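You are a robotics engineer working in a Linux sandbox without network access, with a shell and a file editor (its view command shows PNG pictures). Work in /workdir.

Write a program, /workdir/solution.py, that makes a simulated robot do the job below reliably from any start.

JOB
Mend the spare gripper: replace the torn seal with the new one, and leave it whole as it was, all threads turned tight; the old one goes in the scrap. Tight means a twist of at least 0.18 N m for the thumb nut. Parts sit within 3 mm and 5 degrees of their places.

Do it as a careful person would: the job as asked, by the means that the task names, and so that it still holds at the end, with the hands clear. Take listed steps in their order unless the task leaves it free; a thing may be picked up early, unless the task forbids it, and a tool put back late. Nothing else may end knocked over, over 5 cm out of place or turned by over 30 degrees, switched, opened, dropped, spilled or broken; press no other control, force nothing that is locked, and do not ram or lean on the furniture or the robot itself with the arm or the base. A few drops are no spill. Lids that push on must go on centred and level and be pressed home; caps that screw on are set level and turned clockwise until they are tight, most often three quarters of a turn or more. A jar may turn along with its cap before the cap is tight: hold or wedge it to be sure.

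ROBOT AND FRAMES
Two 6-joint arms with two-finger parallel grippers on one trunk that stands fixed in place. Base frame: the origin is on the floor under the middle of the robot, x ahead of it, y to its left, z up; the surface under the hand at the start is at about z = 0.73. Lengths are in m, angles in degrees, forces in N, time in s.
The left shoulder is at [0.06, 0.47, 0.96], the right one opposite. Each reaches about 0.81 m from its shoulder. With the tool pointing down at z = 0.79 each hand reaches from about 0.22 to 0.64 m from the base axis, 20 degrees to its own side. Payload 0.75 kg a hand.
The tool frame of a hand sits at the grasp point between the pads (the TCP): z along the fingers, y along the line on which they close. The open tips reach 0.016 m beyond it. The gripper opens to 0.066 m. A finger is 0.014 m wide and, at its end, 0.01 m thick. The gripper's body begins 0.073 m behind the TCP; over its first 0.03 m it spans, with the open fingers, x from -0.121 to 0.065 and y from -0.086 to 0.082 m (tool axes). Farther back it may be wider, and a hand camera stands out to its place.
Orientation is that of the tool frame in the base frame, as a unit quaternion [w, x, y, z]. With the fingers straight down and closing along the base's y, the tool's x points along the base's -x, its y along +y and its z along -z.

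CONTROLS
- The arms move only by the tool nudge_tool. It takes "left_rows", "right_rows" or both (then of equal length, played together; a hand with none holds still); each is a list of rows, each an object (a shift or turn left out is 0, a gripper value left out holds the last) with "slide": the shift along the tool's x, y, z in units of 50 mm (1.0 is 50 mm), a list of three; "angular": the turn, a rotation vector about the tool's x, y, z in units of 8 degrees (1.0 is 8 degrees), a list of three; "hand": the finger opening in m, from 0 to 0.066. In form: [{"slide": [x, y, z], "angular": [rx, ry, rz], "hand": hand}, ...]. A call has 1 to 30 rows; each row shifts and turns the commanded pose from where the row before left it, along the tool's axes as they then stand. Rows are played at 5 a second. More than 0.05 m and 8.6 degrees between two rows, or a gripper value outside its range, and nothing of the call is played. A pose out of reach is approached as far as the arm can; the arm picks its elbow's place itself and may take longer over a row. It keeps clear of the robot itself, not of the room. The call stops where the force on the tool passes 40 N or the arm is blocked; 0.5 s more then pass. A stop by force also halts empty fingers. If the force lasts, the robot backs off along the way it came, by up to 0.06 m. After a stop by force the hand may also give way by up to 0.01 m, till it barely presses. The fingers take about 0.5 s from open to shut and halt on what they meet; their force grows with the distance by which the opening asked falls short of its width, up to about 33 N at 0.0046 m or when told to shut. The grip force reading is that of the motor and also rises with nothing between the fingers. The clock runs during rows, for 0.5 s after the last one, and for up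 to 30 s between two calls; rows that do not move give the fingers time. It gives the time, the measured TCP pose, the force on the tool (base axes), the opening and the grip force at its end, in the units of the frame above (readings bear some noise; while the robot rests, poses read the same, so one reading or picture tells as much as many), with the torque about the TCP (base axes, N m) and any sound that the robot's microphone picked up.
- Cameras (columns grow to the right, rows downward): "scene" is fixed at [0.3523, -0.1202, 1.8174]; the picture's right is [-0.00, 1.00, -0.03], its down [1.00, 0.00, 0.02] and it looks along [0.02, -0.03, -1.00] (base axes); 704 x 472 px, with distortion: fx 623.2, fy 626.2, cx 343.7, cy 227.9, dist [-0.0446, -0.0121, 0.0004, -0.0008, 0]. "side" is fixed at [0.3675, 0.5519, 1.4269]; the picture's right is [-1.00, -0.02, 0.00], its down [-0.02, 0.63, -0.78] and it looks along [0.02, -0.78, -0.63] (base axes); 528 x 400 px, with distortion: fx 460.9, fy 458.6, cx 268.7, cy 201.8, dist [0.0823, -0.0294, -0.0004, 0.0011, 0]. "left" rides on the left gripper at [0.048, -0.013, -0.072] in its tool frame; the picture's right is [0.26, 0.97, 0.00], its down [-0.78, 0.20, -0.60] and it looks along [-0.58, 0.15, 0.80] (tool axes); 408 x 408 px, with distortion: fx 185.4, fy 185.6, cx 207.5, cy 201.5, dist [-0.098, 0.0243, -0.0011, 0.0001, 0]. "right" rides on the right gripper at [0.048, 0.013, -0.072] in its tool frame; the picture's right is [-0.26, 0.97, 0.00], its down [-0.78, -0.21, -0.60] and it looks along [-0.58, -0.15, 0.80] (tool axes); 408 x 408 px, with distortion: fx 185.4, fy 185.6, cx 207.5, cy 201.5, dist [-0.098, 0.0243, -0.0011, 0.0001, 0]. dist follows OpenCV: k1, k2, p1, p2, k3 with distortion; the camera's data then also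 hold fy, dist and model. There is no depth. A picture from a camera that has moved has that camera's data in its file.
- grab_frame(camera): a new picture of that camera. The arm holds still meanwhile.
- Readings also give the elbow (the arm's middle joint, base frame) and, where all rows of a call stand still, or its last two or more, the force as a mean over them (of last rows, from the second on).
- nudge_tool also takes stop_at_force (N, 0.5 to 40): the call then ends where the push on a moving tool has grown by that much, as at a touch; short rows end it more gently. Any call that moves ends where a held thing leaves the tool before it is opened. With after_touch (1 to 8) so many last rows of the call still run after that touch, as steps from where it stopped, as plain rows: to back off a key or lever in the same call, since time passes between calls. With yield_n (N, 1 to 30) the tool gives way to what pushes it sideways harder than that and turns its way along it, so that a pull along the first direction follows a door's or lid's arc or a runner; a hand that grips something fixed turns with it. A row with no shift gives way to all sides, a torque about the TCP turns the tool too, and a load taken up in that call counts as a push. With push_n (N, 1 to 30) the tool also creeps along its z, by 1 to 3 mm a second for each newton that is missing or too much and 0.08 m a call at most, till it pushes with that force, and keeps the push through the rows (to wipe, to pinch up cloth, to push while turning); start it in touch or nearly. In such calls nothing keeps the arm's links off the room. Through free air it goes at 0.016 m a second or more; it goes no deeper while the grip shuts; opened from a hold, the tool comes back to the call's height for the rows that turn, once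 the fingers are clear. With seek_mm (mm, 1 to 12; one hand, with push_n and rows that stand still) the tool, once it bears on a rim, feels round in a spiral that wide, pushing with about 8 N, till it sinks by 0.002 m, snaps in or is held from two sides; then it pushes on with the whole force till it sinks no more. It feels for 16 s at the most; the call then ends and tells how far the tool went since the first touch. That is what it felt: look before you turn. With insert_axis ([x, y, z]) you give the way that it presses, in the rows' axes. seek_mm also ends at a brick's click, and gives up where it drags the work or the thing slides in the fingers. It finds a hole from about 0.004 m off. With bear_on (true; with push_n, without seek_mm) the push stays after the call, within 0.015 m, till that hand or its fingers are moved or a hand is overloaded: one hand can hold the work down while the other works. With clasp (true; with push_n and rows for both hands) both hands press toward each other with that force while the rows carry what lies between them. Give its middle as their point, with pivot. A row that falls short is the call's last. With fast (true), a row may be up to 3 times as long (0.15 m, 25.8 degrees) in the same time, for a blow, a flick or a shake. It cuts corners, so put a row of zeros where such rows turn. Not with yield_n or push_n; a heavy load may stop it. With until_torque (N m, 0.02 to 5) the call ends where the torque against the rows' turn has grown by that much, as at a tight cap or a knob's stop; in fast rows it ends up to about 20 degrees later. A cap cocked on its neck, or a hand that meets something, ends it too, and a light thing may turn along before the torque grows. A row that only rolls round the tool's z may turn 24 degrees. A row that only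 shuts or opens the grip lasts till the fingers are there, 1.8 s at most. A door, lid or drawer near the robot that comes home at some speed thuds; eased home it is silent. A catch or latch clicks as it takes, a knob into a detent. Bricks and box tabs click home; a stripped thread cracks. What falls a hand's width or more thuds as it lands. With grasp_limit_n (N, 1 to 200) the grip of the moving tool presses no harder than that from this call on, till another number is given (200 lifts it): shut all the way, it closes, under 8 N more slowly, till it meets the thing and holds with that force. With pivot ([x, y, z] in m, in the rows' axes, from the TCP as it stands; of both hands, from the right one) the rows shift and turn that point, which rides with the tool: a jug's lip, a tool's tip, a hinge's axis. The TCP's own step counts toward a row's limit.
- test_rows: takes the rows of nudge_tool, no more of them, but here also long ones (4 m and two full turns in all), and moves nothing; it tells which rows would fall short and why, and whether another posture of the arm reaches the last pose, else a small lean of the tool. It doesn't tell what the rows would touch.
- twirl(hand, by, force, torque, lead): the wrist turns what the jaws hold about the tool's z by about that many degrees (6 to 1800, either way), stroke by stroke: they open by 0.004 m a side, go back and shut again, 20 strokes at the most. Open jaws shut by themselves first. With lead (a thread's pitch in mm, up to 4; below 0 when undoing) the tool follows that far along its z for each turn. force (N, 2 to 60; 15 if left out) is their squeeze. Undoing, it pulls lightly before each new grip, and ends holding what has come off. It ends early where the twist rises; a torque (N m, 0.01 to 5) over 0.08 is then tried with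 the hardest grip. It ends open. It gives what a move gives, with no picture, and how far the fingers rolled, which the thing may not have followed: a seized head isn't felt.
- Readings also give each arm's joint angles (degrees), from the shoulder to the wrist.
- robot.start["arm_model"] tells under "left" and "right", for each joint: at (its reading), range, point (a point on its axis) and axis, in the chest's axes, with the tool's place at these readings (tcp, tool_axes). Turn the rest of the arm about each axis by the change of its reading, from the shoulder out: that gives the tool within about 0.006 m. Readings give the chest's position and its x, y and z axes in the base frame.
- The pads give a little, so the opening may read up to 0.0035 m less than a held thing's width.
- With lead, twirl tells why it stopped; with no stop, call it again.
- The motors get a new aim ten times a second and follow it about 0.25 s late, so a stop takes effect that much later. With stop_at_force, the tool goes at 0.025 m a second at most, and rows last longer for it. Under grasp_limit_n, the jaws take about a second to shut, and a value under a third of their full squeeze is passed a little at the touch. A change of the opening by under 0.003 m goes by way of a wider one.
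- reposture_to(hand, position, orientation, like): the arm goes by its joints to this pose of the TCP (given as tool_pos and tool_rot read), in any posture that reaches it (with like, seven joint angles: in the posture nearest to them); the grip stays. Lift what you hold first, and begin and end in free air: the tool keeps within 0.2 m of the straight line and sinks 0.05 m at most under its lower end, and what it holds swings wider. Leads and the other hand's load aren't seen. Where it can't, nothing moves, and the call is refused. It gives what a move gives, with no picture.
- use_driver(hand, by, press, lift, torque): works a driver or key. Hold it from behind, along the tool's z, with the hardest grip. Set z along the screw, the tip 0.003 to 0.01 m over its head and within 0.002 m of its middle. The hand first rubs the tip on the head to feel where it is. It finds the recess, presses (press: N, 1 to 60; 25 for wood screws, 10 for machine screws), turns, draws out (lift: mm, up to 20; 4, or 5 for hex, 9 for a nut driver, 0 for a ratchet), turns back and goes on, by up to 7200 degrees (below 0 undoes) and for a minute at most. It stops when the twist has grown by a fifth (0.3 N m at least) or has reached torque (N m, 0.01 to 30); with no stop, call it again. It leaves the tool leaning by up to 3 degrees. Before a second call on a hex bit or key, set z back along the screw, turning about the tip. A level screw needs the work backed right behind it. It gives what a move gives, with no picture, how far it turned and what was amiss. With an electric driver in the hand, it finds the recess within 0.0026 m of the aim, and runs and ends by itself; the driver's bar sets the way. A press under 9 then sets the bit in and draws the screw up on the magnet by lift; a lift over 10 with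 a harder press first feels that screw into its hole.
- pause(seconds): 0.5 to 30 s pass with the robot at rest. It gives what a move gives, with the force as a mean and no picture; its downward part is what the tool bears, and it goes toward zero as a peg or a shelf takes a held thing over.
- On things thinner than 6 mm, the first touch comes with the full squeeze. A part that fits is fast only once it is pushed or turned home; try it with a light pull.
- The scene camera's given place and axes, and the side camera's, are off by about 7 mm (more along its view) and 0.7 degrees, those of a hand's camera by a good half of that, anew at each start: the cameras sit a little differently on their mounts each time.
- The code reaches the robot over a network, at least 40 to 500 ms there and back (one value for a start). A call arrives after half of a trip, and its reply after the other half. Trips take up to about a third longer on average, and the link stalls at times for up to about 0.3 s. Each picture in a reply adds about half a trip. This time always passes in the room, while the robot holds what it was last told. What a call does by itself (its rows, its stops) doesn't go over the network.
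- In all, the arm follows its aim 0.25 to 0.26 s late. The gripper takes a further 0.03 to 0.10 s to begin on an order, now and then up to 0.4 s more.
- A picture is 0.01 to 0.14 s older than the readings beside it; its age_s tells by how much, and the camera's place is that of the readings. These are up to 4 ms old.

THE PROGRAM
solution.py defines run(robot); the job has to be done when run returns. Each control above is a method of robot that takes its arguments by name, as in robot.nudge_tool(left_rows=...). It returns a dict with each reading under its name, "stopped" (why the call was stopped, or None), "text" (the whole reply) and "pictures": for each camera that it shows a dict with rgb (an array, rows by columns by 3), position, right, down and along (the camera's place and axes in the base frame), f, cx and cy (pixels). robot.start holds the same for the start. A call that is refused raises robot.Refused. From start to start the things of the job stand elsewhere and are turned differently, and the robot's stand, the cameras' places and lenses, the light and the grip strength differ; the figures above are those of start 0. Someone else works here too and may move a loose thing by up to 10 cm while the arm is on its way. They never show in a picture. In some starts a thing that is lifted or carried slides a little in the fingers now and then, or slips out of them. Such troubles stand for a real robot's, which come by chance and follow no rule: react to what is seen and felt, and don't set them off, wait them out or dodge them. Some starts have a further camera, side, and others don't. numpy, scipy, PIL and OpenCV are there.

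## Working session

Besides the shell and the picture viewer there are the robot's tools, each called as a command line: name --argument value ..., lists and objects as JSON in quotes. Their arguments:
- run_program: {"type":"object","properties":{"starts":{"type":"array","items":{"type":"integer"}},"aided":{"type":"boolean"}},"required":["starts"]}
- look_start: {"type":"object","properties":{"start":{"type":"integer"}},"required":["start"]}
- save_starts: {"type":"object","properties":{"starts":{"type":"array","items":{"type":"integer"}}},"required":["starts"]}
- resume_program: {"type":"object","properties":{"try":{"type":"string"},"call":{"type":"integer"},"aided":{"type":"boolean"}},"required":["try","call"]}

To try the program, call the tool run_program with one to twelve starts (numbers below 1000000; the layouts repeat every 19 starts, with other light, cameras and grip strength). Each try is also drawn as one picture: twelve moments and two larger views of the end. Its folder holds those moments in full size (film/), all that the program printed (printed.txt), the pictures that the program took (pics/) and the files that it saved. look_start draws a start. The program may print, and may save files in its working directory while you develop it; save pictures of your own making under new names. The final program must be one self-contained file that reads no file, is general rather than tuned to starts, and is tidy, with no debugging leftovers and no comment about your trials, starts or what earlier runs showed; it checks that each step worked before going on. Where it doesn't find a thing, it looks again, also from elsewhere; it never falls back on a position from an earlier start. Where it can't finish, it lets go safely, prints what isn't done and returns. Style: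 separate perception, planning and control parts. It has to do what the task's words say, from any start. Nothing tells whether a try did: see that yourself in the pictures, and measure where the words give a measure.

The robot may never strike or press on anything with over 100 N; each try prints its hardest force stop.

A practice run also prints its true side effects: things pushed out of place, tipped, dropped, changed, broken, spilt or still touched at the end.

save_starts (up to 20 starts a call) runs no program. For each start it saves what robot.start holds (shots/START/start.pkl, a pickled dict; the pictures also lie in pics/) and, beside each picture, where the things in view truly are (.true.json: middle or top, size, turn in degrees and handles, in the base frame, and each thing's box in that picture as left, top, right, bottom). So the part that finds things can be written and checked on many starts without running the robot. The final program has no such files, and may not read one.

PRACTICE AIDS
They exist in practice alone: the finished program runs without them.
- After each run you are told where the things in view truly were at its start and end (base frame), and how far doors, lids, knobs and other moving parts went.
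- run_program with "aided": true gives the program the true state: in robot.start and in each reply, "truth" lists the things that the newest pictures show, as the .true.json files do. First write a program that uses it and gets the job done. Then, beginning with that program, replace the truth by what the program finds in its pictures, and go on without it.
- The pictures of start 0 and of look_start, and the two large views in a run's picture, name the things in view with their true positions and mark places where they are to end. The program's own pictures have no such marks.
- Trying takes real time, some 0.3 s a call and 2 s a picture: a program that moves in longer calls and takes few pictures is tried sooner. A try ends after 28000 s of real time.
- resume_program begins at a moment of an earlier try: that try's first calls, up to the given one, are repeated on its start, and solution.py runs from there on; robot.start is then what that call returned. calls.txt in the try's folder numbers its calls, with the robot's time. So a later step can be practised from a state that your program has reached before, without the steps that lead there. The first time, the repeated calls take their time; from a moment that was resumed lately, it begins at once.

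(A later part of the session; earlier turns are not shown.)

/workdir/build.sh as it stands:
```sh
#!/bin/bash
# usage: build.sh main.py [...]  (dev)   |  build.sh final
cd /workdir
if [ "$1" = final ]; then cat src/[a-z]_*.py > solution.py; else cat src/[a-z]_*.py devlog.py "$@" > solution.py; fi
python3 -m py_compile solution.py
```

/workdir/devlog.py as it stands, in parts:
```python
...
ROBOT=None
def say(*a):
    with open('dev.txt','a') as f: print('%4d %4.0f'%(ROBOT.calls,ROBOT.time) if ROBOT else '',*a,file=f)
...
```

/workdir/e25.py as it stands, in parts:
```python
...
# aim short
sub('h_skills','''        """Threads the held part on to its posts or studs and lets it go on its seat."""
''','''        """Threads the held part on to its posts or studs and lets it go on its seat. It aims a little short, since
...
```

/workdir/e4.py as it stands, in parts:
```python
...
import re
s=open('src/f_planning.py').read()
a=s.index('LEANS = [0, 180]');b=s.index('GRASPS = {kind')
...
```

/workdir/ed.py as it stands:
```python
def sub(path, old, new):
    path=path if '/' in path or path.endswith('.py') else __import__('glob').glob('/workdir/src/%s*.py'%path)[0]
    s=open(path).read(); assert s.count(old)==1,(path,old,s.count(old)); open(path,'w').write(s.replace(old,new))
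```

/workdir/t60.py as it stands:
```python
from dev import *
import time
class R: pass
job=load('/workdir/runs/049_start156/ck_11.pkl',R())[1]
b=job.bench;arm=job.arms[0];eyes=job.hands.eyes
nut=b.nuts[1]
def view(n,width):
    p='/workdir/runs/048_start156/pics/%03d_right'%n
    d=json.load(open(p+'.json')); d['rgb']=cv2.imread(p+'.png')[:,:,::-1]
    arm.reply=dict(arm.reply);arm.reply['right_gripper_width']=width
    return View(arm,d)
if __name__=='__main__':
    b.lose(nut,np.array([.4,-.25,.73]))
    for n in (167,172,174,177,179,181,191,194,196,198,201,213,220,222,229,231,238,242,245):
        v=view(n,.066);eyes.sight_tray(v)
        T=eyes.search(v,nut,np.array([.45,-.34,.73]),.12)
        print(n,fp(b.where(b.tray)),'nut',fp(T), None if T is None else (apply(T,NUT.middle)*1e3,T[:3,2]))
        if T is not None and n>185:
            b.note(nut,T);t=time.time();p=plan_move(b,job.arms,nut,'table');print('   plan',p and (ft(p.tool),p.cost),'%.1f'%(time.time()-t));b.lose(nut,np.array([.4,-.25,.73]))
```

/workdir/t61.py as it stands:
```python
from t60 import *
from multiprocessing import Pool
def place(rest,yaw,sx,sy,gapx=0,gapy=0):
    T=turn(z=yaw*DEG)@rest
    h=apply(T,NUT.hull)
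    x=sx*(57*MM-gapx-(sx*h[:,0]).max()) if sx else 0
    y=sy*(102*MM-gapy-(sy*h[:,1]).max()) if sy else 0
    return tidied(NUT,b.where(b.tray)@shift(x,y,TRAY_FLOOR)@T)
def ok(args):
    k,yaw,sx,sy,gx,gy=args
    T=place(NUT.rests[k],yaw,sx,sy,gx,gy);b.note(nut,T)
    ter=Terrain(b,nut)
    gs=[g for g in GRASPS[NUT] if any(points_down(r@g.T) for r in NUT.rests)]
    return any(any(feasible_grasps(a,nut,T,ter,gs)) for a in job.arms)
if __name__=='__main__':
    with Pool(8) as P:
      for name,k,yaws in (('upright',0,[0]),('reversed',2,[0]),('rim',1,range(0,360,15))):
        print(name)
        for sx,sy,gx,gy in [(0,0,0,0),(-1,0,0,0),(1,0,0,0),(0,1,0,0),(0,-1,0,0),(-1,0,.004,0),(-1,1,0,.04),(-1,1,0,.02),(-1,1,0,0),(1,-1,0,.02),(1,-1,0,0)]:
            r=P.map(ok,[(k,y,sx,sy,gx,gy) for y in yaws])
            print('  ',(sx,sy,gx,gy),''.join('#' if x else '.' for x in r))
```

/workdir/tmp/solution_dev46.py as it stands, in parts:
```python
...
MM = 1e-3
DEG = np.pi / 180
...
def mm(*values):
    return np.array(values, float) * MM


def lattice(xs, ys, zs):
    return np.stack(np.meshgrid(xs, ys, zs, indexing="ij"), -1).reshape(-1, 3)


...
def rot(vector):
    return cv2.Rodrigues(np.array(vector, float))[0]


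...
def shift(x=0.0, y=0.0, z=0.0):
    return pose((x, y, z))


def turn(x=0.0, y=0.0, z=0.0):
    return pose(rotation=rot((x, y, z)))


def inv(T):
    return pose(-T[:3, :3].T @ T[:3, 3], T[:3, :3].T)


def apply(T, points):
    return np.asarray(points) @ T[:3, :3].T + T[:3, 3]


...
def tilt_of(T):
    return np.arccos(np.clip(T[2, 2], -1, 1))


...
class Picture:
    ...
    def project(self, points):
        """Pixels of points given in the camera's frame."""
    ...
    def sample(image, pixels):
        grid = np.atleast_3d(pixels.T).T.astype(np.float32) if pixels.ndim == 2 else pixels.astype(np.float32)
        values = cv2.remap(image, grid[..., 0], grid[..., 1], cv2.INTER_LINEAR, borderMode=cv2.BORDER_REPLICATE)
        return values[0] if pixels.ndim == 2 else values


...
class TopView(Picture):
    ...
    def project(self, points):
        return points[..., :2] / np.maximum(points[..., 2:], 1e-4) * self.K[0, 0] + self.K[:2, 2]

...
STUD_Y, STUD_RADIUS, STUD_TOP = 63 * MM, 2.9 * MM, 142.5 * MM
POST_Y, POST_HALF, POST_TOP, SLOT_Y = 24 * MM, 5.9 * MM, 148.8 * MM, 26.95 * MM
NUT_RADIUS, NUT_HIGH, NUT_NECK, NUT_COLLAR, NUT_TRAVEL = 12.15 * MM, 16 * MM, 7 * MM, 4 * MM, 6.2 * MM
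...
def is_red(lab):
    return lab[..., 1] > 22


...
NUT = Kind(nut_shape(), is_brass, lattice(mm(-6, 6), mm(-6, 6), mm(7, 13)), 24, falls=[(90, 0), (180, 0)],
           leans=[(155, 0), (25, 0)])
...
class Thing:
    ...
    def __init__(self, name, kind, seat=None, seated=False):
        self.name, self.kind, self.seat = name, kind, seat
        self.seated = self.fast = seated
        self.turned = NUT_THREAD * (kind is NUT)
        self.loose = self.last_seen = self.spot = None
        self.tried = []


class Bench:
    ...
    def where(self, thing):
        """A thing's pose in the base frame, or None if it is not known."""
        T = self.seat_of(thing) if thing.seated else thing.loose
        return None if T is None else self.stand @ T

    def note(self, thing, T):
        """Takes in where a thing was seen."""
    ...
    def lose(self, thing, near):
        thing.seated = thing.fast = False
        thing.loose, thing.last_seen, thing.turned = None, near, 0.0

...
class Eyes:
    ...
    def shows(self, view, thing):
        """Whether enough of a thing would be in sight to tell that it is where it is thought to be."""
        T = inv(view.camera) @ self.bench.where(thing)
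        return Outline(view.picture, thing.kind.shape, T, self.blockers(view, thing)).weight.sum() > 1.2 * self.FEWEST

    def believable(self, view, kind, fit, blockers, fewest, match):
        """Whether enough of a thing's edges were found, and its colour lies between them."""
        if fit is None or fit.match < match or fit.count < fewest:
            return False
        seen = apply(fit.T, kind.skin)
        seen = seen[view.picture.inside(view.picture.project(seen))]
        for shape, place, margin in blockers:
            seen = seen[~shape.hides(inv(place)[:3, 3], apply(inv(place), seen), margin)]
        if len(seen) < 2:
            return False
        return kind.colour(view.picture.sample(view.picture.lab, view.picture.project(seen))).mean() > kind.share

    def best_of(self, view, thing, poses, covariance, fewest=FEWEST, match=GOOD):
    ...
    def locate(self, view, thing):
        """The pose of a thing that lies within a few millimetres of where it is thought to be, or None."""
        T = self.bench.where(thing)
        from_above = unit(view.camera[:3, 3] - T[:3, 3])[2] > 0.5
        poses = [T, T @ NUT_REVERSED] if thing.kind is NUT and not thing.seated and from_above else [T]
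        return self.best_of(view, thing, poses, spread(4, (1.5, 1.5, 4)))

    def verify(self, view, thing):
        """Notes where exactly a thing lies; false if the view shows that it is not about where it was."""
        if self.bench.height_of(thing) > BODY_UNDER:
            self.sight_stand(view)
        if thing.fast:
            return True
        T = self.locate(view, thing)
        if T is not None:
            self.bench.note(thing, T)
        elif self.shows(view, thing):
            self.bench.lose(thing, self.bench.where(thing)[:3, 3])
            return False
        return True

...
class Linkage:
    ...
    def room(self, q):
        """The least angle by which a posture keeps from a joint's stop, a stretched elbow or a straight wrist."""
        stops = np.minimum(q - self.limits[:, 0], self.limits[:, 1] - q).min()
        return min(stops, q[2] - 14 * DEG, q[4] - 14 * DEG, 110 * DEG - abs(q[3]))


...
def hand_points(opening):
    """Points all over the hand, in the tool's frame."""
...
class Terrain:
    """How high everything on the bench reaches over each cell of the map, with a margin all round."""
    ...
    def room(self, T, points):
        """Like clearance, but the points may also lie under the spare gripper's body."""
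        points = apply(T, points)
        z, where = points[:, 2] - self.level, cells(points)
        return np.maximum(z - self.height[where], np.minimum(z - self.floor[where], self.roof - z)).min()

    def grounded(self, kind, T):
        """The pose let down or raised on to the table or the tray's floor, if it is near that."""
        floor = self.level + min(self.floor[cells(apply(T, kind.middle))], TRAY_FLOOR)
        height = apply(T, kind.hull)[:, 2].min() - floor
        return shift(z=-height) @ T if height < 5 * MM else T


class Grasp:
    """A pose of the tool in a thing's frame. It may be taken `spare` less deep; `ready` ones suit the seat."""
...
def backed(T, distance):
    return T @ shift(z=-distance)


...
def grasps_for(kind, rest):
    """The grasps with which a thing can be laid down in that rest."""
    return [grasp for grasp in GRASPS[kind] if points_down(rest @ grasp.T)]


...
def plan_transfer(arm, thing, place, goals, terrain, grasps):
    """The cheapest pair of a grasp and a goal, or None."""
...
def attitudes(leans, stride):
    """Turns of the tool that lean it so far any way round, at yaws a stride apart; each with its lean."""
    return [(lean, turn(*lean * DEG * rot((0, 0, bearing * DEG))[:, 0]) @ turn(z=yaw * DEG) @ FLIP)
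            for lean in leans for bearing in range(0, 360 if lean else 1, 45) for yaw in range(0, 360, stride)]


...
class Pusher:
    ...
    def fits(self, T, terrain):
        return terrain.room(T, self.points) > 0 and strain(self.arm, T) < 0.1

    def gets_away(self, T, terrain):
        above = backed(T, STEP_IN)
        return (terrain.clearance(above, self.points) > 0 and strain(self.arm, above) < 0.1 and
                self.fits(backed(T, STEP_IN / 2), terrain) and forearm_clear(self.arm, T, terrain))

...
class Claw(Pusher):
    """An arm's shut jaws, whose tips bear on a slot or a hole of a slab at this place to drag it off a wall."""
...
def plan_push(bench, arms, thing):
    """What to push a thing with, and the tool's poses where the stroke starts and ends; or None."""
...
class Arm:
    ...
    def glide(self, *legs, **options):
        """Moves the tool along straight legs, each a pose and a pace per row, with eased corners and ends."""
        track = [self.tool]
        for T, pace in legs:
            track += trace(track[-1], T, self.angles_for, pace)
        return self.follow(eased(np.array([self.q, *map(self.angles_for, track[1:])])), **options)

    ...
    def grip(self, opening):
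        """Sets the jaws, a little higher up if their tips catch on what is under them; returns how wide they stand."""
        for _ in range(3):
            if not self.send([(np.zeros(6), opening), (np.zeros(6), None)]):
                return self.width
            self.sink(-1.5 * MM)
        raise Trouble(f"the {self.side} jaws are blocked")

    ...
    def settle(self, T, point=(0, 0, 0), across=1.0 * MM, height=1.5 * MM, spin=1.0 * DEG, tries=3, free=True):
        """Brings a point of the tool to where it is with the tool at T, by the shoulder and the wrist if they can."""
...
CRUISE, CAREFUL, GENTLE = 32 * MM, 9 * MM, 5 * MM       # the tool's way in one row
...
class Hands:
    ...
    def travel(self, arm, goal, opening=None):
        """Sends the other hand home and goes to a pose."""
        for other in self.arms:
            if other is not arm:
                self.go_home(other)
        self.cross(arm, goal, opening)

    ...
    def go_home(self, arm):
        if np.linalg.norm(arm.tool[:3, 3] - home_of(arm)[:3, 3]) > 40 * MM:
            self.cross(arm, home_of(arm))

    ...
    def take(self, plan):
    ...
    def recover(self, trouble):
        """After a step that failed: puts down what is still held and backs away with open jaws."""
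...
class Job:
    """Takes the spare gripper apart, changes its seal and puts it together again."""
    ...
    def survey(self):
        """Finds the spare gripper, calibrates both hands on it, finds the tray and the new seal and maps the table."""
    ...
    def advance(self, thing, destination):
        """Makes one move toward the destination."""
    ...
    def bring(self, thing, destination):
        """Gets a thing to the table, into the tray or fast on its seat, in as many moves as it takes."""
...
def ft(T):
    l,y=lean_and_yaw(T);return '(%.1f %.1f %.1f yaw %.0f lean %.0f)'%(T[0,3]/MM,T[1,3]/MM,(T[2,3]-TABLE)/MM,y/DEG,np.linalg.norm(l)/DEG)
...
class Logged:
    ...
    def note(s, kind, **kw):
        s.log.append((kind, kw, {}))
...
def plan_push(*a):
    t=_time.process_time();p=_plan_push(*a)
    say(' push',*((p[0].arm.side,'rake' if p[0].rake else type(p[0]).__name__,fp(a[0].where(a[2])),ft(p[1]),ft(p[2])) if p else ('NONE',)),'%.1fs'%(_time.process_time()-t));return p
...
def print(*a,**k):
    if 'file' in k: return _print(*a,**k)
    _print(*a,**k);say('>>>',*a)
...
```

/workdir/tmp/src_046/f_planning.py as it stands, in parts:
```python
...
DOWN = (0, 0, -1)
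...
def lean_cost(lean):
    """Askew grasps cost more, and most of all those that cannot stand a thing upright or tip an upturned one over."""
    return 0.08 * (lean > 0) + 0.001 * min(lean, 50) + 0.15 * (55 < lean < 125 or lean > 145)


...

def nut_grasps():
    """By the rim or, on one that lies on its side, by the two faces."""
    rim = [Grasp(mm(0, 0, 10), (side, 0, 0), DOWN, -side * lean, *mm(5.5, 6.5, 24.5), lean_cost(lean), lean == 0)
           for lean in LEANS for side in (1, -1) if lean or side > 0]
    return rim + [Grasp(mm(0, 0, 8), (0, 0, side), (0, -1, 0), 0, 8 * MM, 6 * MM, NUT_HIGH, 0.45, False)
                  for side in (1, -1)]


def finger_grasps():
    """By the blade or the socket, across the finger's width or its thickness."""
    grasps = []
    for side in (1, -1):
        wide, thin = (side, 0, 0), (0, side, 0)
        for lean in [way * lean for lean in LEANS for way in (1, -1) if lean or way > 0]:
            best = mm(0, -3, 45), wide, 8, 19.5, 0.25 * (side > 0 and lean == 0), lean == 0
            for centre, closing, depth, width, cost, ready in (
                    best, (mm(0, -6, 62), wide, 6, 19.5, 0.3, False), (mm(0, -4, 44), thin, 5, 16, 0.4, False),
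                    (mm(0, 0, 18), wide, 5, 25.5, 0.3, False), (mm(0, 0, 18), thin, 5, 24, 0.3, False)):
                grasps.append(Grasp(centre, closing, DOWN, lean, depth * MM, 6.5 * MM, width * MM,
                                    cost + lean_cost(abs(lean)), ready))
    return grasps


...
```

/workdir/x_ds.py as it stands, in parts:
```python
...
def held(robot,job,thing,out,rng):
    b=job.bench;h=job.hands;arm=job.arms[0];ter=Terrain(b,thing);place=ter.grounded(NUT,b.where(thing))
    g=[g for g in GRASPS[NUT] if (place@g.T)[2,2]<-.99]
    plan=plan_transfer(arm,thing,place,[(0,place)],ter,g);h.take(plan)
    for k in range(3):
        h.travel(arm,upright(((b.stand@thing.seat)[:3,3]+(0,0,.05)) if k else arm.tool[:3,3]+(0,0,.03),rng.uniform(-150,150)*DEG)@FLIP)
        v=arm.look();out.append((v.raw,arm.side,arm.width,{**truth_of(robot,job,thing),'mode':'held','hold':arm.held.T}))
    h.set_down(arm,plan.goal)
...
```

```bash
cd /workdir && python3 - <<'E'
from ed import sub
sub('f_planning','''    """By the rim or, on one that lies on its side, by the two faces."""
''','''    """By the rim or, on one that lies on its side, by the two faces or askew, for the jaws to turn it."""
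''')
sub('f_planning','''    return rim + [Grasp(mm(0, 0, 8), (0, 0, side), (0, -1, 0), 0, 8 * MM, 6 * MM, NUT_HIGH, 0.45, False)
                  for side in (1, -1)]
''','''    ways = [rot((0, yaw * DEG, 0))[:, 2] for yaw in range(0, 360, 15)]
    return rim + [Grasp(mm(0, 0, 8.5), way, (0, -1, 0), lean, 8 * MM, 6 * MM, np.ptp(NUT.hull @ way),
                        0.45 + 0.6 * abs(way[0] * way[2]) + 0.003 * abs(lean), False)
                  for way in ways for lean in (0, 16, -16)]
''')
E
time python3 t61.py | tail -12
```

```text
rim
   (0, 0, 0, 0) ########################
   (-1, 0, 0, 0) ########################
   (1, 0, 0, 0) ########################
   (0, 1, 0, 0) ########################
   (0, -1, 0, 0) ########################
   (-1, 0, 0.004, 0) #####.#.##########.#####
   (-1, 1, 0, 0.04) ########################
   (-1, 1, 0, 0.02) ########################
   (-1, 1, 0, 0) #....#####..#.##.###.###
   (1, -1, 0, 0.02) ########################
   (1, -1, 0, 0) ########################
real	0m4.916s
user	0m7.740s
sys	0m0.892s
```

```bash
cd /workdir && python3 - <<'E'
from ed import sub
sub('f_planning','''            if (all(terrain.room(backed(T, back), points) > 0 for back in mm(0, 15, 30)) and
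''','''            if (all(terrain.room(backed(T, back), points) > 0 for back in mm(0, 15, 30)) and
                    terrain.room(T, hand_points(grasp.release)) > 0 and
''')
E
time python3 t61.py
```

```text
upright
   (0, 0, 0, 0) #
   (-1, 0, 0, 0) .
   (1, 0, 0, 0) .
   (0, 1, 0, 0) .
   (0, -1, 0, 0) .
   (-1, 0, 0.004, 0) #
   (-1, 1, 0, 0.04) .
   (-1, 1, 0, 0.02) .
   (-1, 1, 0, 0) .
   (1, -1, 0, 0.02) .
   (1, -1, 0, 0) .
reversed
   (0, 0, 0, 0) #
   (-1, 0, 0, 0) .
   (1, 0, 0, 0) .
   (0, 1, 0, 0) .
   (0, -1, 0, 0) .
   (-1, 0, 0.004, 0) #
   (-1, 1, 0, 0.04) .
   (-1, 1, 0, 0.02) .
   (-1, 1, 0, 0) .
   (1, -1, 0, 0.02) .
   (1, -1, 0, 0) .
rim
   (0, 0, 0, 0) ########################
   (-1, 0, 0, 0) ..............#.........
   (1, 0, 0, 0) .###.....##.............
   (0, 1, 0, 0) ........##......#.......
   (0, -1, 0, 0) ....#...............##..
   (-1, 0, 0.004, 0) #####.#.#########...####
   (-1, 1, 0, 0.04) .............###......#.
   (-1, 1, 0, 0.02) ........................
   (-1, 1, 0, 0) ........................
   (1, -1, 0, 0.02) ........................
   (1, -1, 0, 0) ........................
real	0m10.339s
user	0m18.369s
sys	0m0.725s
```

```bash
cd /workdir && python3 - <<'E'
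import re
p='src/f_planning.py';s=open(p).read()
a=s.index('def nut_grasps():');e=s.index('def finger_grasps():')
s=s[:a]+'''def nut_grasps():
    """By the rim or, on one that lies on its side, any way round. Some lean away from a wall and keep off it."""
    grasps = [Grasp(mm(0, off, 10), (side, 0, 0), DOWN, -side * lean, *mm(5.5, 6.5, 24.5), lean_cost(lean) + 0.07 * off,
                    lean == 0)
              for off, leans in ((0, LEANS), (4, (12, 20, 28, 152, 166))) for lean in leans for side in (1, -1)
              if lean or side > 0]
    for yaw, side in product(np.arange(0, 360, 15) * DEG, (0, 1, -1)):
        across, _, closing = rot((0, yaw, 0)).T
        grasps.append(Grasp(mm(0, 0, 8.5) - side * 5 * MM * across, closing, (0, -1, 0), 18 * side, 8 * MM, 6 * MM,
                            np.ptp(NUT.hull @ closing), 0.45 + 0.3 * abs(np.sin(2 * yaw)) + 0.1 * abs(side), False))
    return grasps


'''+s[e:]
open(p,'w').write(s)
E
time python3 t61.py
```

```text
upright
   (0, 0, 0, 0) #
   (-1, 0, 0, 0) #
   (1, 0, 0, 0) #
   (0, 1, 0, 0) #
   (0, -1, 0, 0) #
   (-1, 0, 0.004, 0) #
   (-1, 1, 0, 0.04) #
   (-1, 1, 0, 0.02) .
   (-1, 1, 0, 0) .
   (1, -1, 0, 0.02) .
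   (1, -1, 0, 0) .
reversed
   (0, 0, 0, 0) #
   (-1, 0, 0, 0) #
   (1, 0, 0, 0) #
   (0, 1, 0, 0) #
   (0, -1, 0, 0) #
   (-1, 0, 0.004, 0) #
   (-1, 1, 0, 0.04) #
   (-1, 1, 0, 0.02) .
   (-1, 1, 0, 0) .
   (1, -1, 0, 0.02) .
   (1, -1, 0, 0) .
rim
   (0, 0, 0, 0) ########################
   (-1, 0, 0, 0) ######.###########.#####
   (1, 0, 0, 0) ######.###########.#####
   (0, 1, 0, 0) .###########.###########
   (0, -1, 0, 0) .###########.###########
   (-1, 0, 0.004, 0) ########################
   (-1, 1, 0, 0.04) ######.###########.#####
   (-1, 1, 0, 0.02) ........................
   (-1, 1, 0, 0) ........................
   (1, -1, 0, 0.02) ........................
   (1, -1, 0, 0) ........................
real	0m7.508s
user	0m12.918s
sys	0m0.747s
```

```bash
cd /workdir && python3 - <<'E'
from ed import sub
sub('f_planning','''Grasp(mm(0, 0, 8.5) - side * 5 * MM * across, closing, (0, -1, 0), 18 * side, 8 * MM, 6 * MM,
''','''Grasp(mm(0, 0, 8.5) - side * 6 * MM * across, closing, (0, -1, 0), 18 * side, 6.5 * MM, 3 * MM,
''')
sub('f_rake','''    """An arm's shut jaws, whose tips bear on a slot or a hole of a slab at this place to drag it off a wall."""

    def __init__(self, arm, place, terrain):
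        super().__init__(arm)
        self.cost, self.opening, self.points, self.poses = 0.1, 0.0, hand_points(0), []
        for lean, stance in attitudes((0, 12, 22, 32, 42, 50), 30):
            tips = apply(stance, self.points)
            tips = tips[tips[:, 2] < tips[:, 2].min() + 4 * MM]
            for along in (SLOT_Y, -SLOT_Y, STUD_Y, -STUD_Y):
                T = shift(*apply(place, (0, along, 7.5 * MM)) - (*tips.mean(0)[:2], tips[:, 2].min())) @ stance
                if self.fits(T, terrain) and self.gets_away(T, terrain):
                    self.poses.append((self.cost + 0.003 * lean + abs(along), T))
''','''    """An arm's shut jaws, whose tips bear on a thing to drag it off a wall: on its top, or at a slab's slot or hole."""

    def __init__(self, arm, kind, place, terrain):
        super().__init__(arm)
        self.cost, self.opening, self.points, self.poses = 0.1, 0.0, hand_points(0), []
        if kind.slab:
            spots = [(abs(along), apply(place, (0, along, 7.5 * MM))) for along in (SLOT_Y, -SLOT_Y, STUD_Y, -STUD_Y)]
        else:
            hull = apply(place, kind.hull)
            top = hull[hull[:, 2] > hull[:, 2].max() - 2 * MM].mean(0)
            spots = [(0.1 + 30 * np.linalg.norm(off[:2]), top + off)
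                     for off in lattice(mm(0, -4, 4), mm(0, -4, 4), mm(-1.5))]
        for lean, stance in attitudes((0, 12, 22, 32, 42, 50), 30):
            tips = apply(stance, self.points)
            tips = tips[tips[:, 2] < tips[:, 2].min() + 4 * MM]
            for cost, spot in spots:
                T = shift(*spot - (*tips.mean(0)[:2], tips[:, 2].min())) @ stance
                if self.fits(T, terrain) and self.gets_away(T, terrain):
                    self.poses.append((self.cost + cost + 0.003 * lean, T))
''')
sub('f_rake','''    pushers += [Claw(arm, bench.where(thing), after) for arm in arms if thing.kind.slab]
''','''    pushers += [Claw(arm, thing.kind, bench.where(thing), after) for arm in arms]
''')
E
time python3 t61.py | tail -12
cat > t63.py <<'E'
from t61 import *
for k,yaw,sx,sy,gx,gy in [(0,0,-1,1,0,0),(0,0,1,-1,0,0),(0,0,1,1,0,.02),(1,90,-1,1,0,0),(1,0,-1,1,0,0),(1,270,1,-1,0,0),(1,45,1,1,0,0),(1,90,-1,-1,0,.02)]:
    T=place(NUT.rests[k],yaw,sx,sy,gx,gy);b.note(nut,T);t=time.time()
    p=plan_push(b,job.arms,nut)
    print((k,yaw,sx,sy,gx,gy),apply(T,NUT.middle)*1e3,*((type(p[0]).__name__,p[0].arm.side,bool(p[0].rake),ft(p[1]),ft(p[2])) if p else ('NONE',)),'%.1fs'%(time.time()-t))
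E
python3 t63.py
```

```text
rim
   (0, 0, 0, 0) ########################
   (-1, 0, 0, 0) ##################.#####
   (1, 0, 0, 0) ######.#################
   (0, 1, 0, 0) ############.###########
   (0, -1, 0, 0) .#######################
   (-1, 0, 0.004, 0) ########################
   (-1, 1, 0, 0.04) ##################.#####
   (-1, 1, 0, 0.02) ........................
   (-1, 1, 0, 0) ........................
   (1, -1, 0, 0.02) ........................
   (1, -1, 0, 0) ........................
(0, 0, -1, 1, 0, 0) [ 460.61 -307.7   738.41] Claw right False (393.1 -286.2 37.0 yaw -0 lean 42) (393.1 -325.2 37.0 yaw -0 lean 42) 1.8s
(0, 0, 1, -1, 0, 0) [ 548.7  -488.2   738.41] Claw right False (544.7 -483.7 30.9 yaw 90 lean 0) (495.9 -434.9 30.9 yaw 90 lean 0) 1.1s
(0, 0, 1, 1, 0, 0.02) [ 550.13 -328.5   738.41] Claw right False (546.6 -328.5 30.9 yaw 0 lean 0) (497.8 -377.3 30.9 yaw 0 lean 0) 1.0s
(1, 90, -1, 1, 0, 0) [ 456.46 -307.67  742.56] Claw right False (356.9 -396.3 76.2 yaw 30 lean 50) (416.3 -455.7 76.2 yaw 30 lean 50) 1.3s
(1, 0, -1, 1, 0, 0) [ 460.65 -303.55  742.56] Claw right False (424.1 -443.3 53.3 yaw 60 lean 42) (473.6 -529.1 53.3 yaw 60 lean 42) 1.2s
(1, 270, 1, -1, 0, 0) [ 552.85 -488.23  742.56] Claw right False (587.4 -350.5 53.3 yaw -120 lean 42) (538.6 -301.7 53.3 yaw -120 lean 42) 1.2s
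(1, 45, 1, 1, 0, 0) [ 548.22 -307.75  742.56] Claw right False (547.3 -310.2 42.4 yaw 30 lean 32) (498.5 -359.0 42.4 yaw 30 lean 32) 1.0s
(1, 90, -1, -1, 0, 0.02) [ 455.04 -467.36  742.56] Claw right False (462.8 -467.4 39.4 yaw -0 lean 32) (522.5 -432.9 39.4 yaw -0 lean 32) 1.3s
real	0m7.867s
user	0m13.291s
sys	0m0.813s
```

```bash
cd /workdir && python3 - <<'E'
from ed import sub
sub('f_rake','''            tips = apply(stance, self.points)
            tips = tips[tips[:, 2] < tips[:, 2].min() + 4 * MM]
''','''            tips = apply(stance, self.points[self.points[:, 2] > 0])
            tips = tips[tips[:, 2] < tips[:, 2].min() + 4 * MM]
''')
sub('d_zeyes','''        return kind.colour(view.picture.sample(view.picture.lab, view.picture.project(seen))).mean() > kind.share
''','''        lab = view.picture.sample(view.picture.lab, view.picture.project(seen))
        mirrored = 0.9 * is_red(lab).mean() * (kind is NUT)
        return kind.colour(lab).mean() > kind.share * (1 - mirrored)
''')
sub('d_zeyes','''        """Whether enough of a thing's edges were found, and its colour lies between them."""
''','''        """Whether enough of a thing's edges were found, and its colour lies between them. A nut may mirror the tray."""
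''')
sub('d_zeyes','''        """Notes where exactly a thing lies; false if the view shows that it is not about where it was."""
''','''        """Notes where exactly a thing lies; false if the view shows that it is not about where it was, unless it has
        just been found again where it had been missed."""
''')
sub('d_zeyes','''        T = self.locate(view, thing)
        if T is not None:
            self.bench.note(thing, T)
        elif self.shows(view, thing):
''','''        T, found_again, thing.found_again = self.locate(view, thing), thing.found_again, False
        if T is not None:
            self.bench.note(thing, T)
        elif self.shows(view, thing) and not found_again:
''')
sub('h_skills','''                if T is not None:
                    return self.bench.note(thing, T)
''','''                if T is not None:
                    thing.found_again = np.linalg.norm(T[:3, 3] - thing.last_seen) < 18 * MM and len(thing.tried) > 1
                    return self.bench.note(thing, T)
''')
sub('d_world','''        self.tried = []
''','''        self.tried, self.found_again = [], False
''')
E
echo "Thing.found_again=False" >> devlog.py; sed -i 's/^nut=b.nuts\[1\]/nut=b.nuts[1];Thing.found_again=False/' t60.py
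python3 t63.py
cat > x_tray.py <<'E'

import random as _random
def _truth(name):
    ROBOT.grab_frame(camera='scene')
    return [(np.round(np.array(t['centre'])*1e3-(0,0,730)).tolist(),t.get('tilt'),t.get('yaw')) for t in ROBOT.truth if t['name']==name and 'centre' in t]
def _mend_tray(s):
    rng=_random.Random(int(s.robot.start['right_tool_pos'][0]*1e4)+SEED)
    s.survey();b=s.bench;s.ATTEMPTS=14
    for st in s.steps[:3]: s.bring(*st)
    s.steps=[]
    nut=b.nuts[0];arm=s.arms[0];h=s.hands
    for k in range(N):
        try:
            for _ in range(20):
                sx,sy=rng.choice([(1,1),(1,-1),(-1,1),(-1,-1),(1,0),(-1,0),(-1,0),(0,1),(0,-1)])
                x=sx*43.5*MM if sx else rng.uniform(-.03,.03);y=sy*rng.uniform(.075,.0885) if sy else rng.uniform(-.05,.05)
                rest=NUT.rests[rng.choice([0,1,1])]
                yaws=[rng.uniform(0,360) for _ in range(8)]
                goals=[(0.0,b.where(b.tray)@shift(x,y,.033)@turn(z=yw*DEG)@rest) for yw in yaws]
                ter=Terrain(b,nut)
                plan=plan_transfer(arm,nut,ter.grounded(NUT,b.where(nut)),goals,ter,grasps_for(NUT,rest))
                if plan: break
            h.take(plan);T=plan.goal@inv(arm.held.T);h.travel(arm,T);arm.settle(T,arm.held.T[:3,3])
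            arm.held=None;arm.grip(.034);arm.glide((shift(z=.06)@arm.tool,CAREFUL));b.lose(nut,T[:3,3]*(1,1,0)+(0,0,.74));h.go_home(arm)
        except Trouble as e:
            say('>>> set-up trouble',e);h.recover(e)
        tr=_truth('thumb nut');ty=_truth('scrap tray');t0=ROBOT.time
        rel=[np.round(apply(inv(b.where(b.tray)),np.array(t[0])*MM+(0,0,.73))*1e3).tolist() for t in tr]
        say('>>> CASE',k,'aim',round(x*1e3),round(y*1e3),'nut',[(r,t[1]) for r,t in zip(rel,tr) if r[2]<60],'tray',ty)
        try:
            s.bring(nut,'table');say('>>> RESULT ok %.0fs'%(ROBOT.time-t0))
            for _ in range(6):
                if tilt_of(b.where(nut))<20*DEG: break
                try: s.advance(nut,'table')
                except Trouble as e: say('>>> righting',e);h.recover(e);s.bring(nut,'table')
        except (Trouble,Missing) as e:
            say('>>> RESULT FAILED',e,_truth('thumb nut'));return
Job.mend=_mend_tray
SEED,N=0,6
E
./build.sh x_tray.py
```

```text
(0, 0, -1, 1, 0, 0) [ 460.61 -307.7   738.41] NONE 2.7s
(0, 0, 1, -1, 0, 0) [ 548.7  -488.2   738.41] Claw right False (544.7 -483.7 30.9 yaw 90 lean 0) (495.9 -434.9 30.9 yaw 90 lean 0) 1.1s
(0, 0, 1, 1, 0, 0.02) [ 550.13 -328.5   738.41] Claw right False (546.6 -328.5 30.9 yaw 0 lean 0) (497.8 -377.3 30.9 yaw 0 lean 0) 1.0s
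(1, 90, -1, 1, 0, 0) [ 456.46 -307.67  742.56] Claw right False (463.0 -309.8 41.0 yaw -0 lean 32) (522.4 -369.2 41.0 yaw -0 lean 32) 1.4s
(1, 0, -1, 1, 0, 0) [ 460.65 -303.55  742.56] Claw right False (464.6 -312.4 39.4 yaw 90 lean 12) (514.1 -398.1 39.4 yaw 90 lean 12) 1.3s
(1, 270, 1, -1, 0, 0) [ 552.85 -488.23  742.56] Claw right False (550.6 -484.1 41.7 yaw 30 lean 50) (501.8 -435.3 41.7 yaw 30 lean 50) 1.3s
(1, 45, 1, 1, 0, 0) [ 548.22 -307.75  742.56] Claw right False (547.3 -310.2 42.4 yaw 30 lean 32) (498.5 -359.0 42.4 yaw 30 lean 32) 0.9s
(1, 90, -1, -1, 0, 0.02) [ 455.04 -467.36  742.56] Claw right False (462.8 -467.4 39.4 yaw -0 lean 32) (522.5 -432.9 39.4 yaw -0 lean 32) 1.2s
```

run_program --starts '[0,1,2,4,5,8]' --aided true

```text
start 0: the program ran to its end; ended at 1423 s after 505 calls; force stops 0; side effects: gr scrap was pushed out of place; picture: runs/050_start0/film.png
truly, at the start (base frame, m): seal middle [0.376, 0.017, 0.749], turned -83.0 degrees; cover plate middle [0.414, -0.13, 0.856], turned -90.0 degrees; thumb nut middle [0.414, -0.067, 0.869], turned -90.0 degrees; gripper finger middle [0.414, -0.107, 0.901], turned -90.0 degrees; thumb nut middle [0.414, -0.193, 0.869], turned -90.0 degrees; gripper finger middle [0.414, -0.153, 0.901], turned 90.0 degrees; torn seal middle [0.414, -0.13, 0.847], turned -90.0 degrees; scrap top [0.504, -0.4, 0.733], turned -90.0 degrees; seal block middle [0.376, 0.017, 0.737], turned -83.0 degrees
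truly, at the end (base frame, m): seal middle [0.376, 0.017, 0.749], turned -83.0 degrees; cover plate middle [0.414, -0.13, 0.856], turned -90.0 degrees; thumb nut middle [0.518, -0.363, 0.742], turned 45.0 degrees; gripper finger middle [0.371, -0.484, 0.769], turned -151.0 degrees; thumb nut middle [0.414, -0.193, 0.869], turned -90.0 degrees; gripper finger middle [0.295, -0.198, 0.769], turned 152.0 degrees; torn seal middle [0.414, -0.13, 0.847], turned -90.0 degrees; scrap top [0.559, -0.449, 0.733], turned -91.0 degrees; garnish board middle [0.349, 0.445, 0.803], turned 0.0 degrees; board block middle [0.349, 0.49, 0.743], turned -90.0 degrees; beaker middle [0.514, 0.445, 0.771], turned 90.0 degrees; scrap tray middle [0.559, -0.449, 0.745], turned -91.0 degrees
trying again: the thumb nut is not where it was
trying again: the thumb nut is not where it was
trying again: the thumb nut lies otherwise than planned

start 1: the program ran to its end; ended at 1343 s after 473 calls; force stops 2, the hardest at 48 N; side effects: gr scrap was pushed out of place; picture: runs/050_start1/film.png
truly, at the start (base frame, m): seal middle [0.413, 0.12, 0.749], turned -93.0 degrees; cover plate middle [0.414, -0.13, 0.856], turned -90.0 degrees; thumb nut middle [0.414, -0.067, 0.869], turned -90.0 degrees; gripper finger middle [0.414, -0.107, 0.901], turned -90.0 degrees; thumb nut middle [0.414, -0.193, 0.869], turned -90.0 degrees; gripper finger middle [0.414, -0.153, 0.901], turned 90.0 degrees; torn seal middle [0.414, -0.13, 0.847], turned -90.0 degrees; scrap top [0.504, -0.4, 0.733], turned -90.0 degrees; seal block middle [0.413, 0.12, 0.737], turned -93.0 degrees; leaflet middle [0.7, -0.045, 0.863], turned -93.0 degrees; garnish board middle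 [0.349, 0.445, 0.803], turned 0.0 degrees; scrap tray middle [0.504, -0.4, 0.745], turned -90.0 degrees
truly, at the end (base frame, m): seal middle [0.413, 0.12, 0.749], turned -93.0 degrees; cover plate middle [0.414, -0.13, 0.856], turned -90.0 degrees; thumb nut middle [0.503, -0.366, 0.742], turned 87.0 degrees; gripper finger middle [0.49, -0.062, 0.769], turned -96.0 degrees; thumb nut middle [0.414, -0.193, 0.869], turned -90.0 degrees; gripper finger middle [0.376, -0.5, 0.769], turned 31.0 degrees; torn seal middle [0.414, -0.13, 0.847], turned -90.0 degrees; scrap top [0.51, -0.462, 0.733], turned -108.0 degrees; garnish board middle [0.349, 0.445, 0.803], turned 0.0 degrees; garnish board middle [0.349, 0.49, 0.803], turned 0.0 degrees; garnish board middle [0.349, 0.535, 0.803], turned 0.0 degrees; board block middle [0.349, 0.49, 0.743], turned -90.0 degrees; beaker middle [0.514, 0.445, 0.771], turned 90.0 degrees; scrap tray middle [0.51, -0.462, 0.745], turned -108.0 degrees; beaker middle [0.514, 0.545, 0.771], turned 90.0 degrees; seal block middle [0.413, 0.12, 0.737], turned -93.0 degrees
trying again: the thumb nut lies otherwise than planned
trying again: the jaws did not close well on the thumb nut
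trying again: the thumb nut is not where it was
trying again: the thumb nut slipped out of the jaws
trying again: the thumb nut is not where it was

start 2: the program ran to its end; ended at 778 s after 256 calls; force stops 0; side effects: gr scrap was pushed out of place; picture: runs/050_start2/film.png
truly, at the start (base frame, m): seal middle [0.375, 0.037, 0.749], turned -87.0 degrees; cover plate middle [0.364, -0.18, 0.856], turned -90.0 degrees; thumb nut middle [0.364, -0.117, 0.869], turned -90.0 degrees; gripper finger middle [0.364, -0.157, 0.901], turned -90.0 degrees; thumb nut middle [0.364, -0.243, 0.869], turned -90.0 degrees; gripper finger middle [0.364, -0.203, 0.901], turned 90.0 degrees; torn seal middle [0.364, -0.18, 0.847], turned -90.0 degrees; scrap top [0.454, -0.45, 0.733], turned -90.0 degrees; seal block middle [0.375, 0.037, 0.737], turned -87.0 degrees; leaflet middle [0.654, -0.135, 0.863], turned -85.0 degrees; scrap tray middle [0.454, -0.45, 0.745], turned -90.0 degrees
truly, at the end (base frame, m): seal middle [0.375, 0.037, 0.749], turned -87.0 degrees; cover plate middle [0.364, -0.18, 0.856], turned -90.0 degrees; thumb nut middle [0.53, -0.38, 0.746], turned -51.0 degrees; gripper finger middle [0.495, -0.203, 0.769], turned -80.0 degrees; thumb nut middle [0.364, -0.243, 0.869], turned -90.0 degrees; gripper finger middle [0.498, -0.164, 0.769], turned 89.0 degrees; torn seal middle [0.364, -0.18, 0.847], turned -90.0 degrees; scrap top [0.543, -0.313, 0.733], turned -80.0 degrees; garnish board middle [0.299, 0.395, 0.803], turned 0.0 degrees; board block middle [0.299, 0.44, 0.743], turned -90.0 degrees; scrap tray middle [0.543, -0.313, 0.745], turned -80.0 degrees; seal block middle [0.375, 0.037, 0.737],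 turned -87.0 degrees
trying again: the thumb nut lies otherwise than planned
trying again: the thumb nut is not where it was

start 4: the program ran to its end; ended at 828 s after 279 calls; force stops 0; side effects: none; picture: runs/050_start4/film.png
truly, at the start (base frame, m): seal middle [0.396, 0.103, 0.749], turned -78.0 degrees; cover plate middle [0.414, -0.13, 0.856], turned -90.0 degrees; thumb nut middle [0.414, -0.067, 0.869], turned -90.0 degrees; gripper finger middle [0.414, -0.107, 0.901], turned -90.0 degrees; thumb nut middle [0.414, -0.193, 0.869], turned -90.0 degrees; gripper finger middle [0.414, -0.153, 0.901], turned 90.0 degrees; torn seal middle [0.414, -0.13, 0.847], turned -90.0 degrees; scrap top [0.504, -0.4, 0.733], turned -90.0 degrees; seal block middle [0.396, 0.103, 0.737], turned -78.0 degrees; leaflet middle [0.675, -0.042, 0.863], turned -86.0 degrees; scrap tray middle [0.504, -0.4, 0.745], turned -90.0 degrees
truly, at the end (base frame, m): seal middle [0.396, 0.103, 0.749], turned -78.0 degrees; cover plate middle [0.414, -0.13, 0.856], turned -90.0 degrees; thumb nut middle [0.554, -0.485, 0.742], turned -40.0 degrees; gripper finger middle [0.385, -0.504, 0.769], turned -150.0 degrees; thumb nut middle [0.414, -0.193, 0.869], turned -90.0 degrees; gripper finger middle [0.525, -0.22, 0.769], turned 120.0 degrees; torn seal middle [0.414, -0.13, 0.847], turned -90.0 degrees; scrap top [0.514, -0.399, 0.733], turned -89.0 degrees; garnish board middle [0.349, 0.445, 0.803], turned 0.0 degrees; garnish board middle [0.349, 0.49, 0.803], turned 0.0 degrees; garnish board middle [0.349, 0.535, 0.803], turned 0.0 degrees; board block middle [0.349, 0.49, 0.743], turned -90.0 degrees; beaker middle [0.514, 0.445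, 0.771], turned 90.0 degrees; scrap tray middle [0.514, -0.399, 0.745], turned -89.0 degrees; beaker middle [0.514, 0.545, 0.771], turned 90.0 degrees; seal block middle [0.396, 0.103, 0.737], turned -78.0 degrees
trying again: the thumb nut is not where it was
trying again: there is no way to take the thumb nut

start 5: the program ran to its end; ended at 1080 s after 418 calls; force stops 0; side effects: gr scrap was pushed out of place; picture: runs/050_start5/film.png
truly, at the start (base frame, m): seal middle [0.558, 0.114, 0.749], turned -92.0 degrees; cover plate middle [0.414, -0.13, 0.856], turned -90.0 degrees; thumb nut middle [0.414, -0.067, 0.869], turned -90.0 degrees; gripper finger middle [0.414, -0.107, 0.901], turned -90.0 degrees; thumb nut middle [0.414, -0.193, 0.869], turned -90.0 degrees; gripper finger middle [0.414, -0.153, 0.901], turned 90.0 degrees; torn seal middle [0.414, -0.13, 0.847], turned -90.0 degrees; scrap top [0.504, -0.4, 0.733], turned -90.0 degrees; seal block middle [0.558, 0.114, 0.737], turned -92.0 degrees
truly, at the end (base frame, m): seal middle [0.558, 0.114, 0.749], turned -92.0 degrees; cover plate middle [0.414, -0.13, 0.856], turned -90.0 degrees; thumb nut middle [0.547, -0.46, 0.738], turned 1.0 degrees; gripper finger middle [0.541, -0.246, 0.769], turned -121.0 degrees; thumb nut middle [0.414, -0.193, 0.869], turned -90.0 degrees; gripper finger middle [0.369, -0.485, 0.769], turned 59.0 degrees; torn seal middle [0.414, -0.13, 0.847], turned -90.0 degrees; scrap top [0.437, -0.327, 0.733], turned -87.0 degrees; garnish board middle [0.349, 0.445, 0.803], turned 0.0 degrees; garnish board middle [0.349, 0.49, 0.803], turned 0.0 degrees; garnish board middle [0.349, 0.535, 0.803], turned 0.0 degrees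; board block middle [0.349, 0.49, 0.743], turned -90.0 degrees; scrap tray middle [0.437, -0.327, 0.745], turned -87.0 degrees; beaker middle [0.514, 0.445, 0.771], turned 90.0 degrees; beaker middle [0.514, 0.545, 0.771], turned 90.0 degrees

start 8: the program ran to its end; ended at 745 s after 253 calls; force stops 0; side effects: none; picture: runs/050_start8/film.png
truly, at the start (base frame, m): seal middle [0.448, 0.038, 0.749], turned -63.0 degrees; cover plate middle [0.414, -0.13, 0.856], turned -90.0 degrees; thumb nut middle [0.414, -0.067, 0.869], turned -90.0 degrees; gripper finger middle [0.414, -0.107, 0.901], turned -90.0 degrees; thumb nut middle [0.414, -0.193, 0.869], turned -90.0 degrees; gripper finger middle [0.414, -0.153, 0.901], turned 90.0 degrees; torn seal middle [0.414, -0.13, 0.847], turned -90.0 degrees; scrap top [0.389, -0.281, 0.733], turned -21.0 degrees; scrap tray middle [0.389, -0.281, 0.745], turned -21.0 degrees; seal block middle [0.448, 0.038, 0.737], turned -63.0 degrees
truly, at the end (base frame, m): seal middle [0.448, 0.038, 0.749], turned -63.0 degrees; cover plate middle [0.414, -0.13, 0.856], turned -90.0 degrees; thumb nut middle [0.407, -0.33, 0.742], turned -146.0 degrees; gripper finger middle [0.434, -0.441, 0.769], turned -120.0 degrees; thumb nut middle [0.414, -0.193, 0.869], turned -90.0 degrees; gripper finger middle [0.316, -0.421, 0.769], turned 60.0 degrees; torn seal middle [0.414, -0.13, 0.847], turned -90.0 degrees; scrap top [0.349, -0.267, 0.733], turned -21.0 degrees; garnish board middle [0.349, 0.445, 0.803], turned 0.0 degrees; garnish board middle [0.349, 0.49, 0.803], turned 0.0 degrees; garnish board middle [0.349, 0.535, 0.803], turned 0.0 degrees; scrap tray middle [0.349, -0.267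, 0.745], turned -21.0 degrees; board block middle [0.349, 0.49, 0.743], turned -90.0 degrees; beaker middle [0.514, 0.445, 0.771], turned 90.0 degrees; beaker middle [0.514, 0.545, 0.771], turned 90.0 degrees
trying again: the thumb nut is not where it was
```

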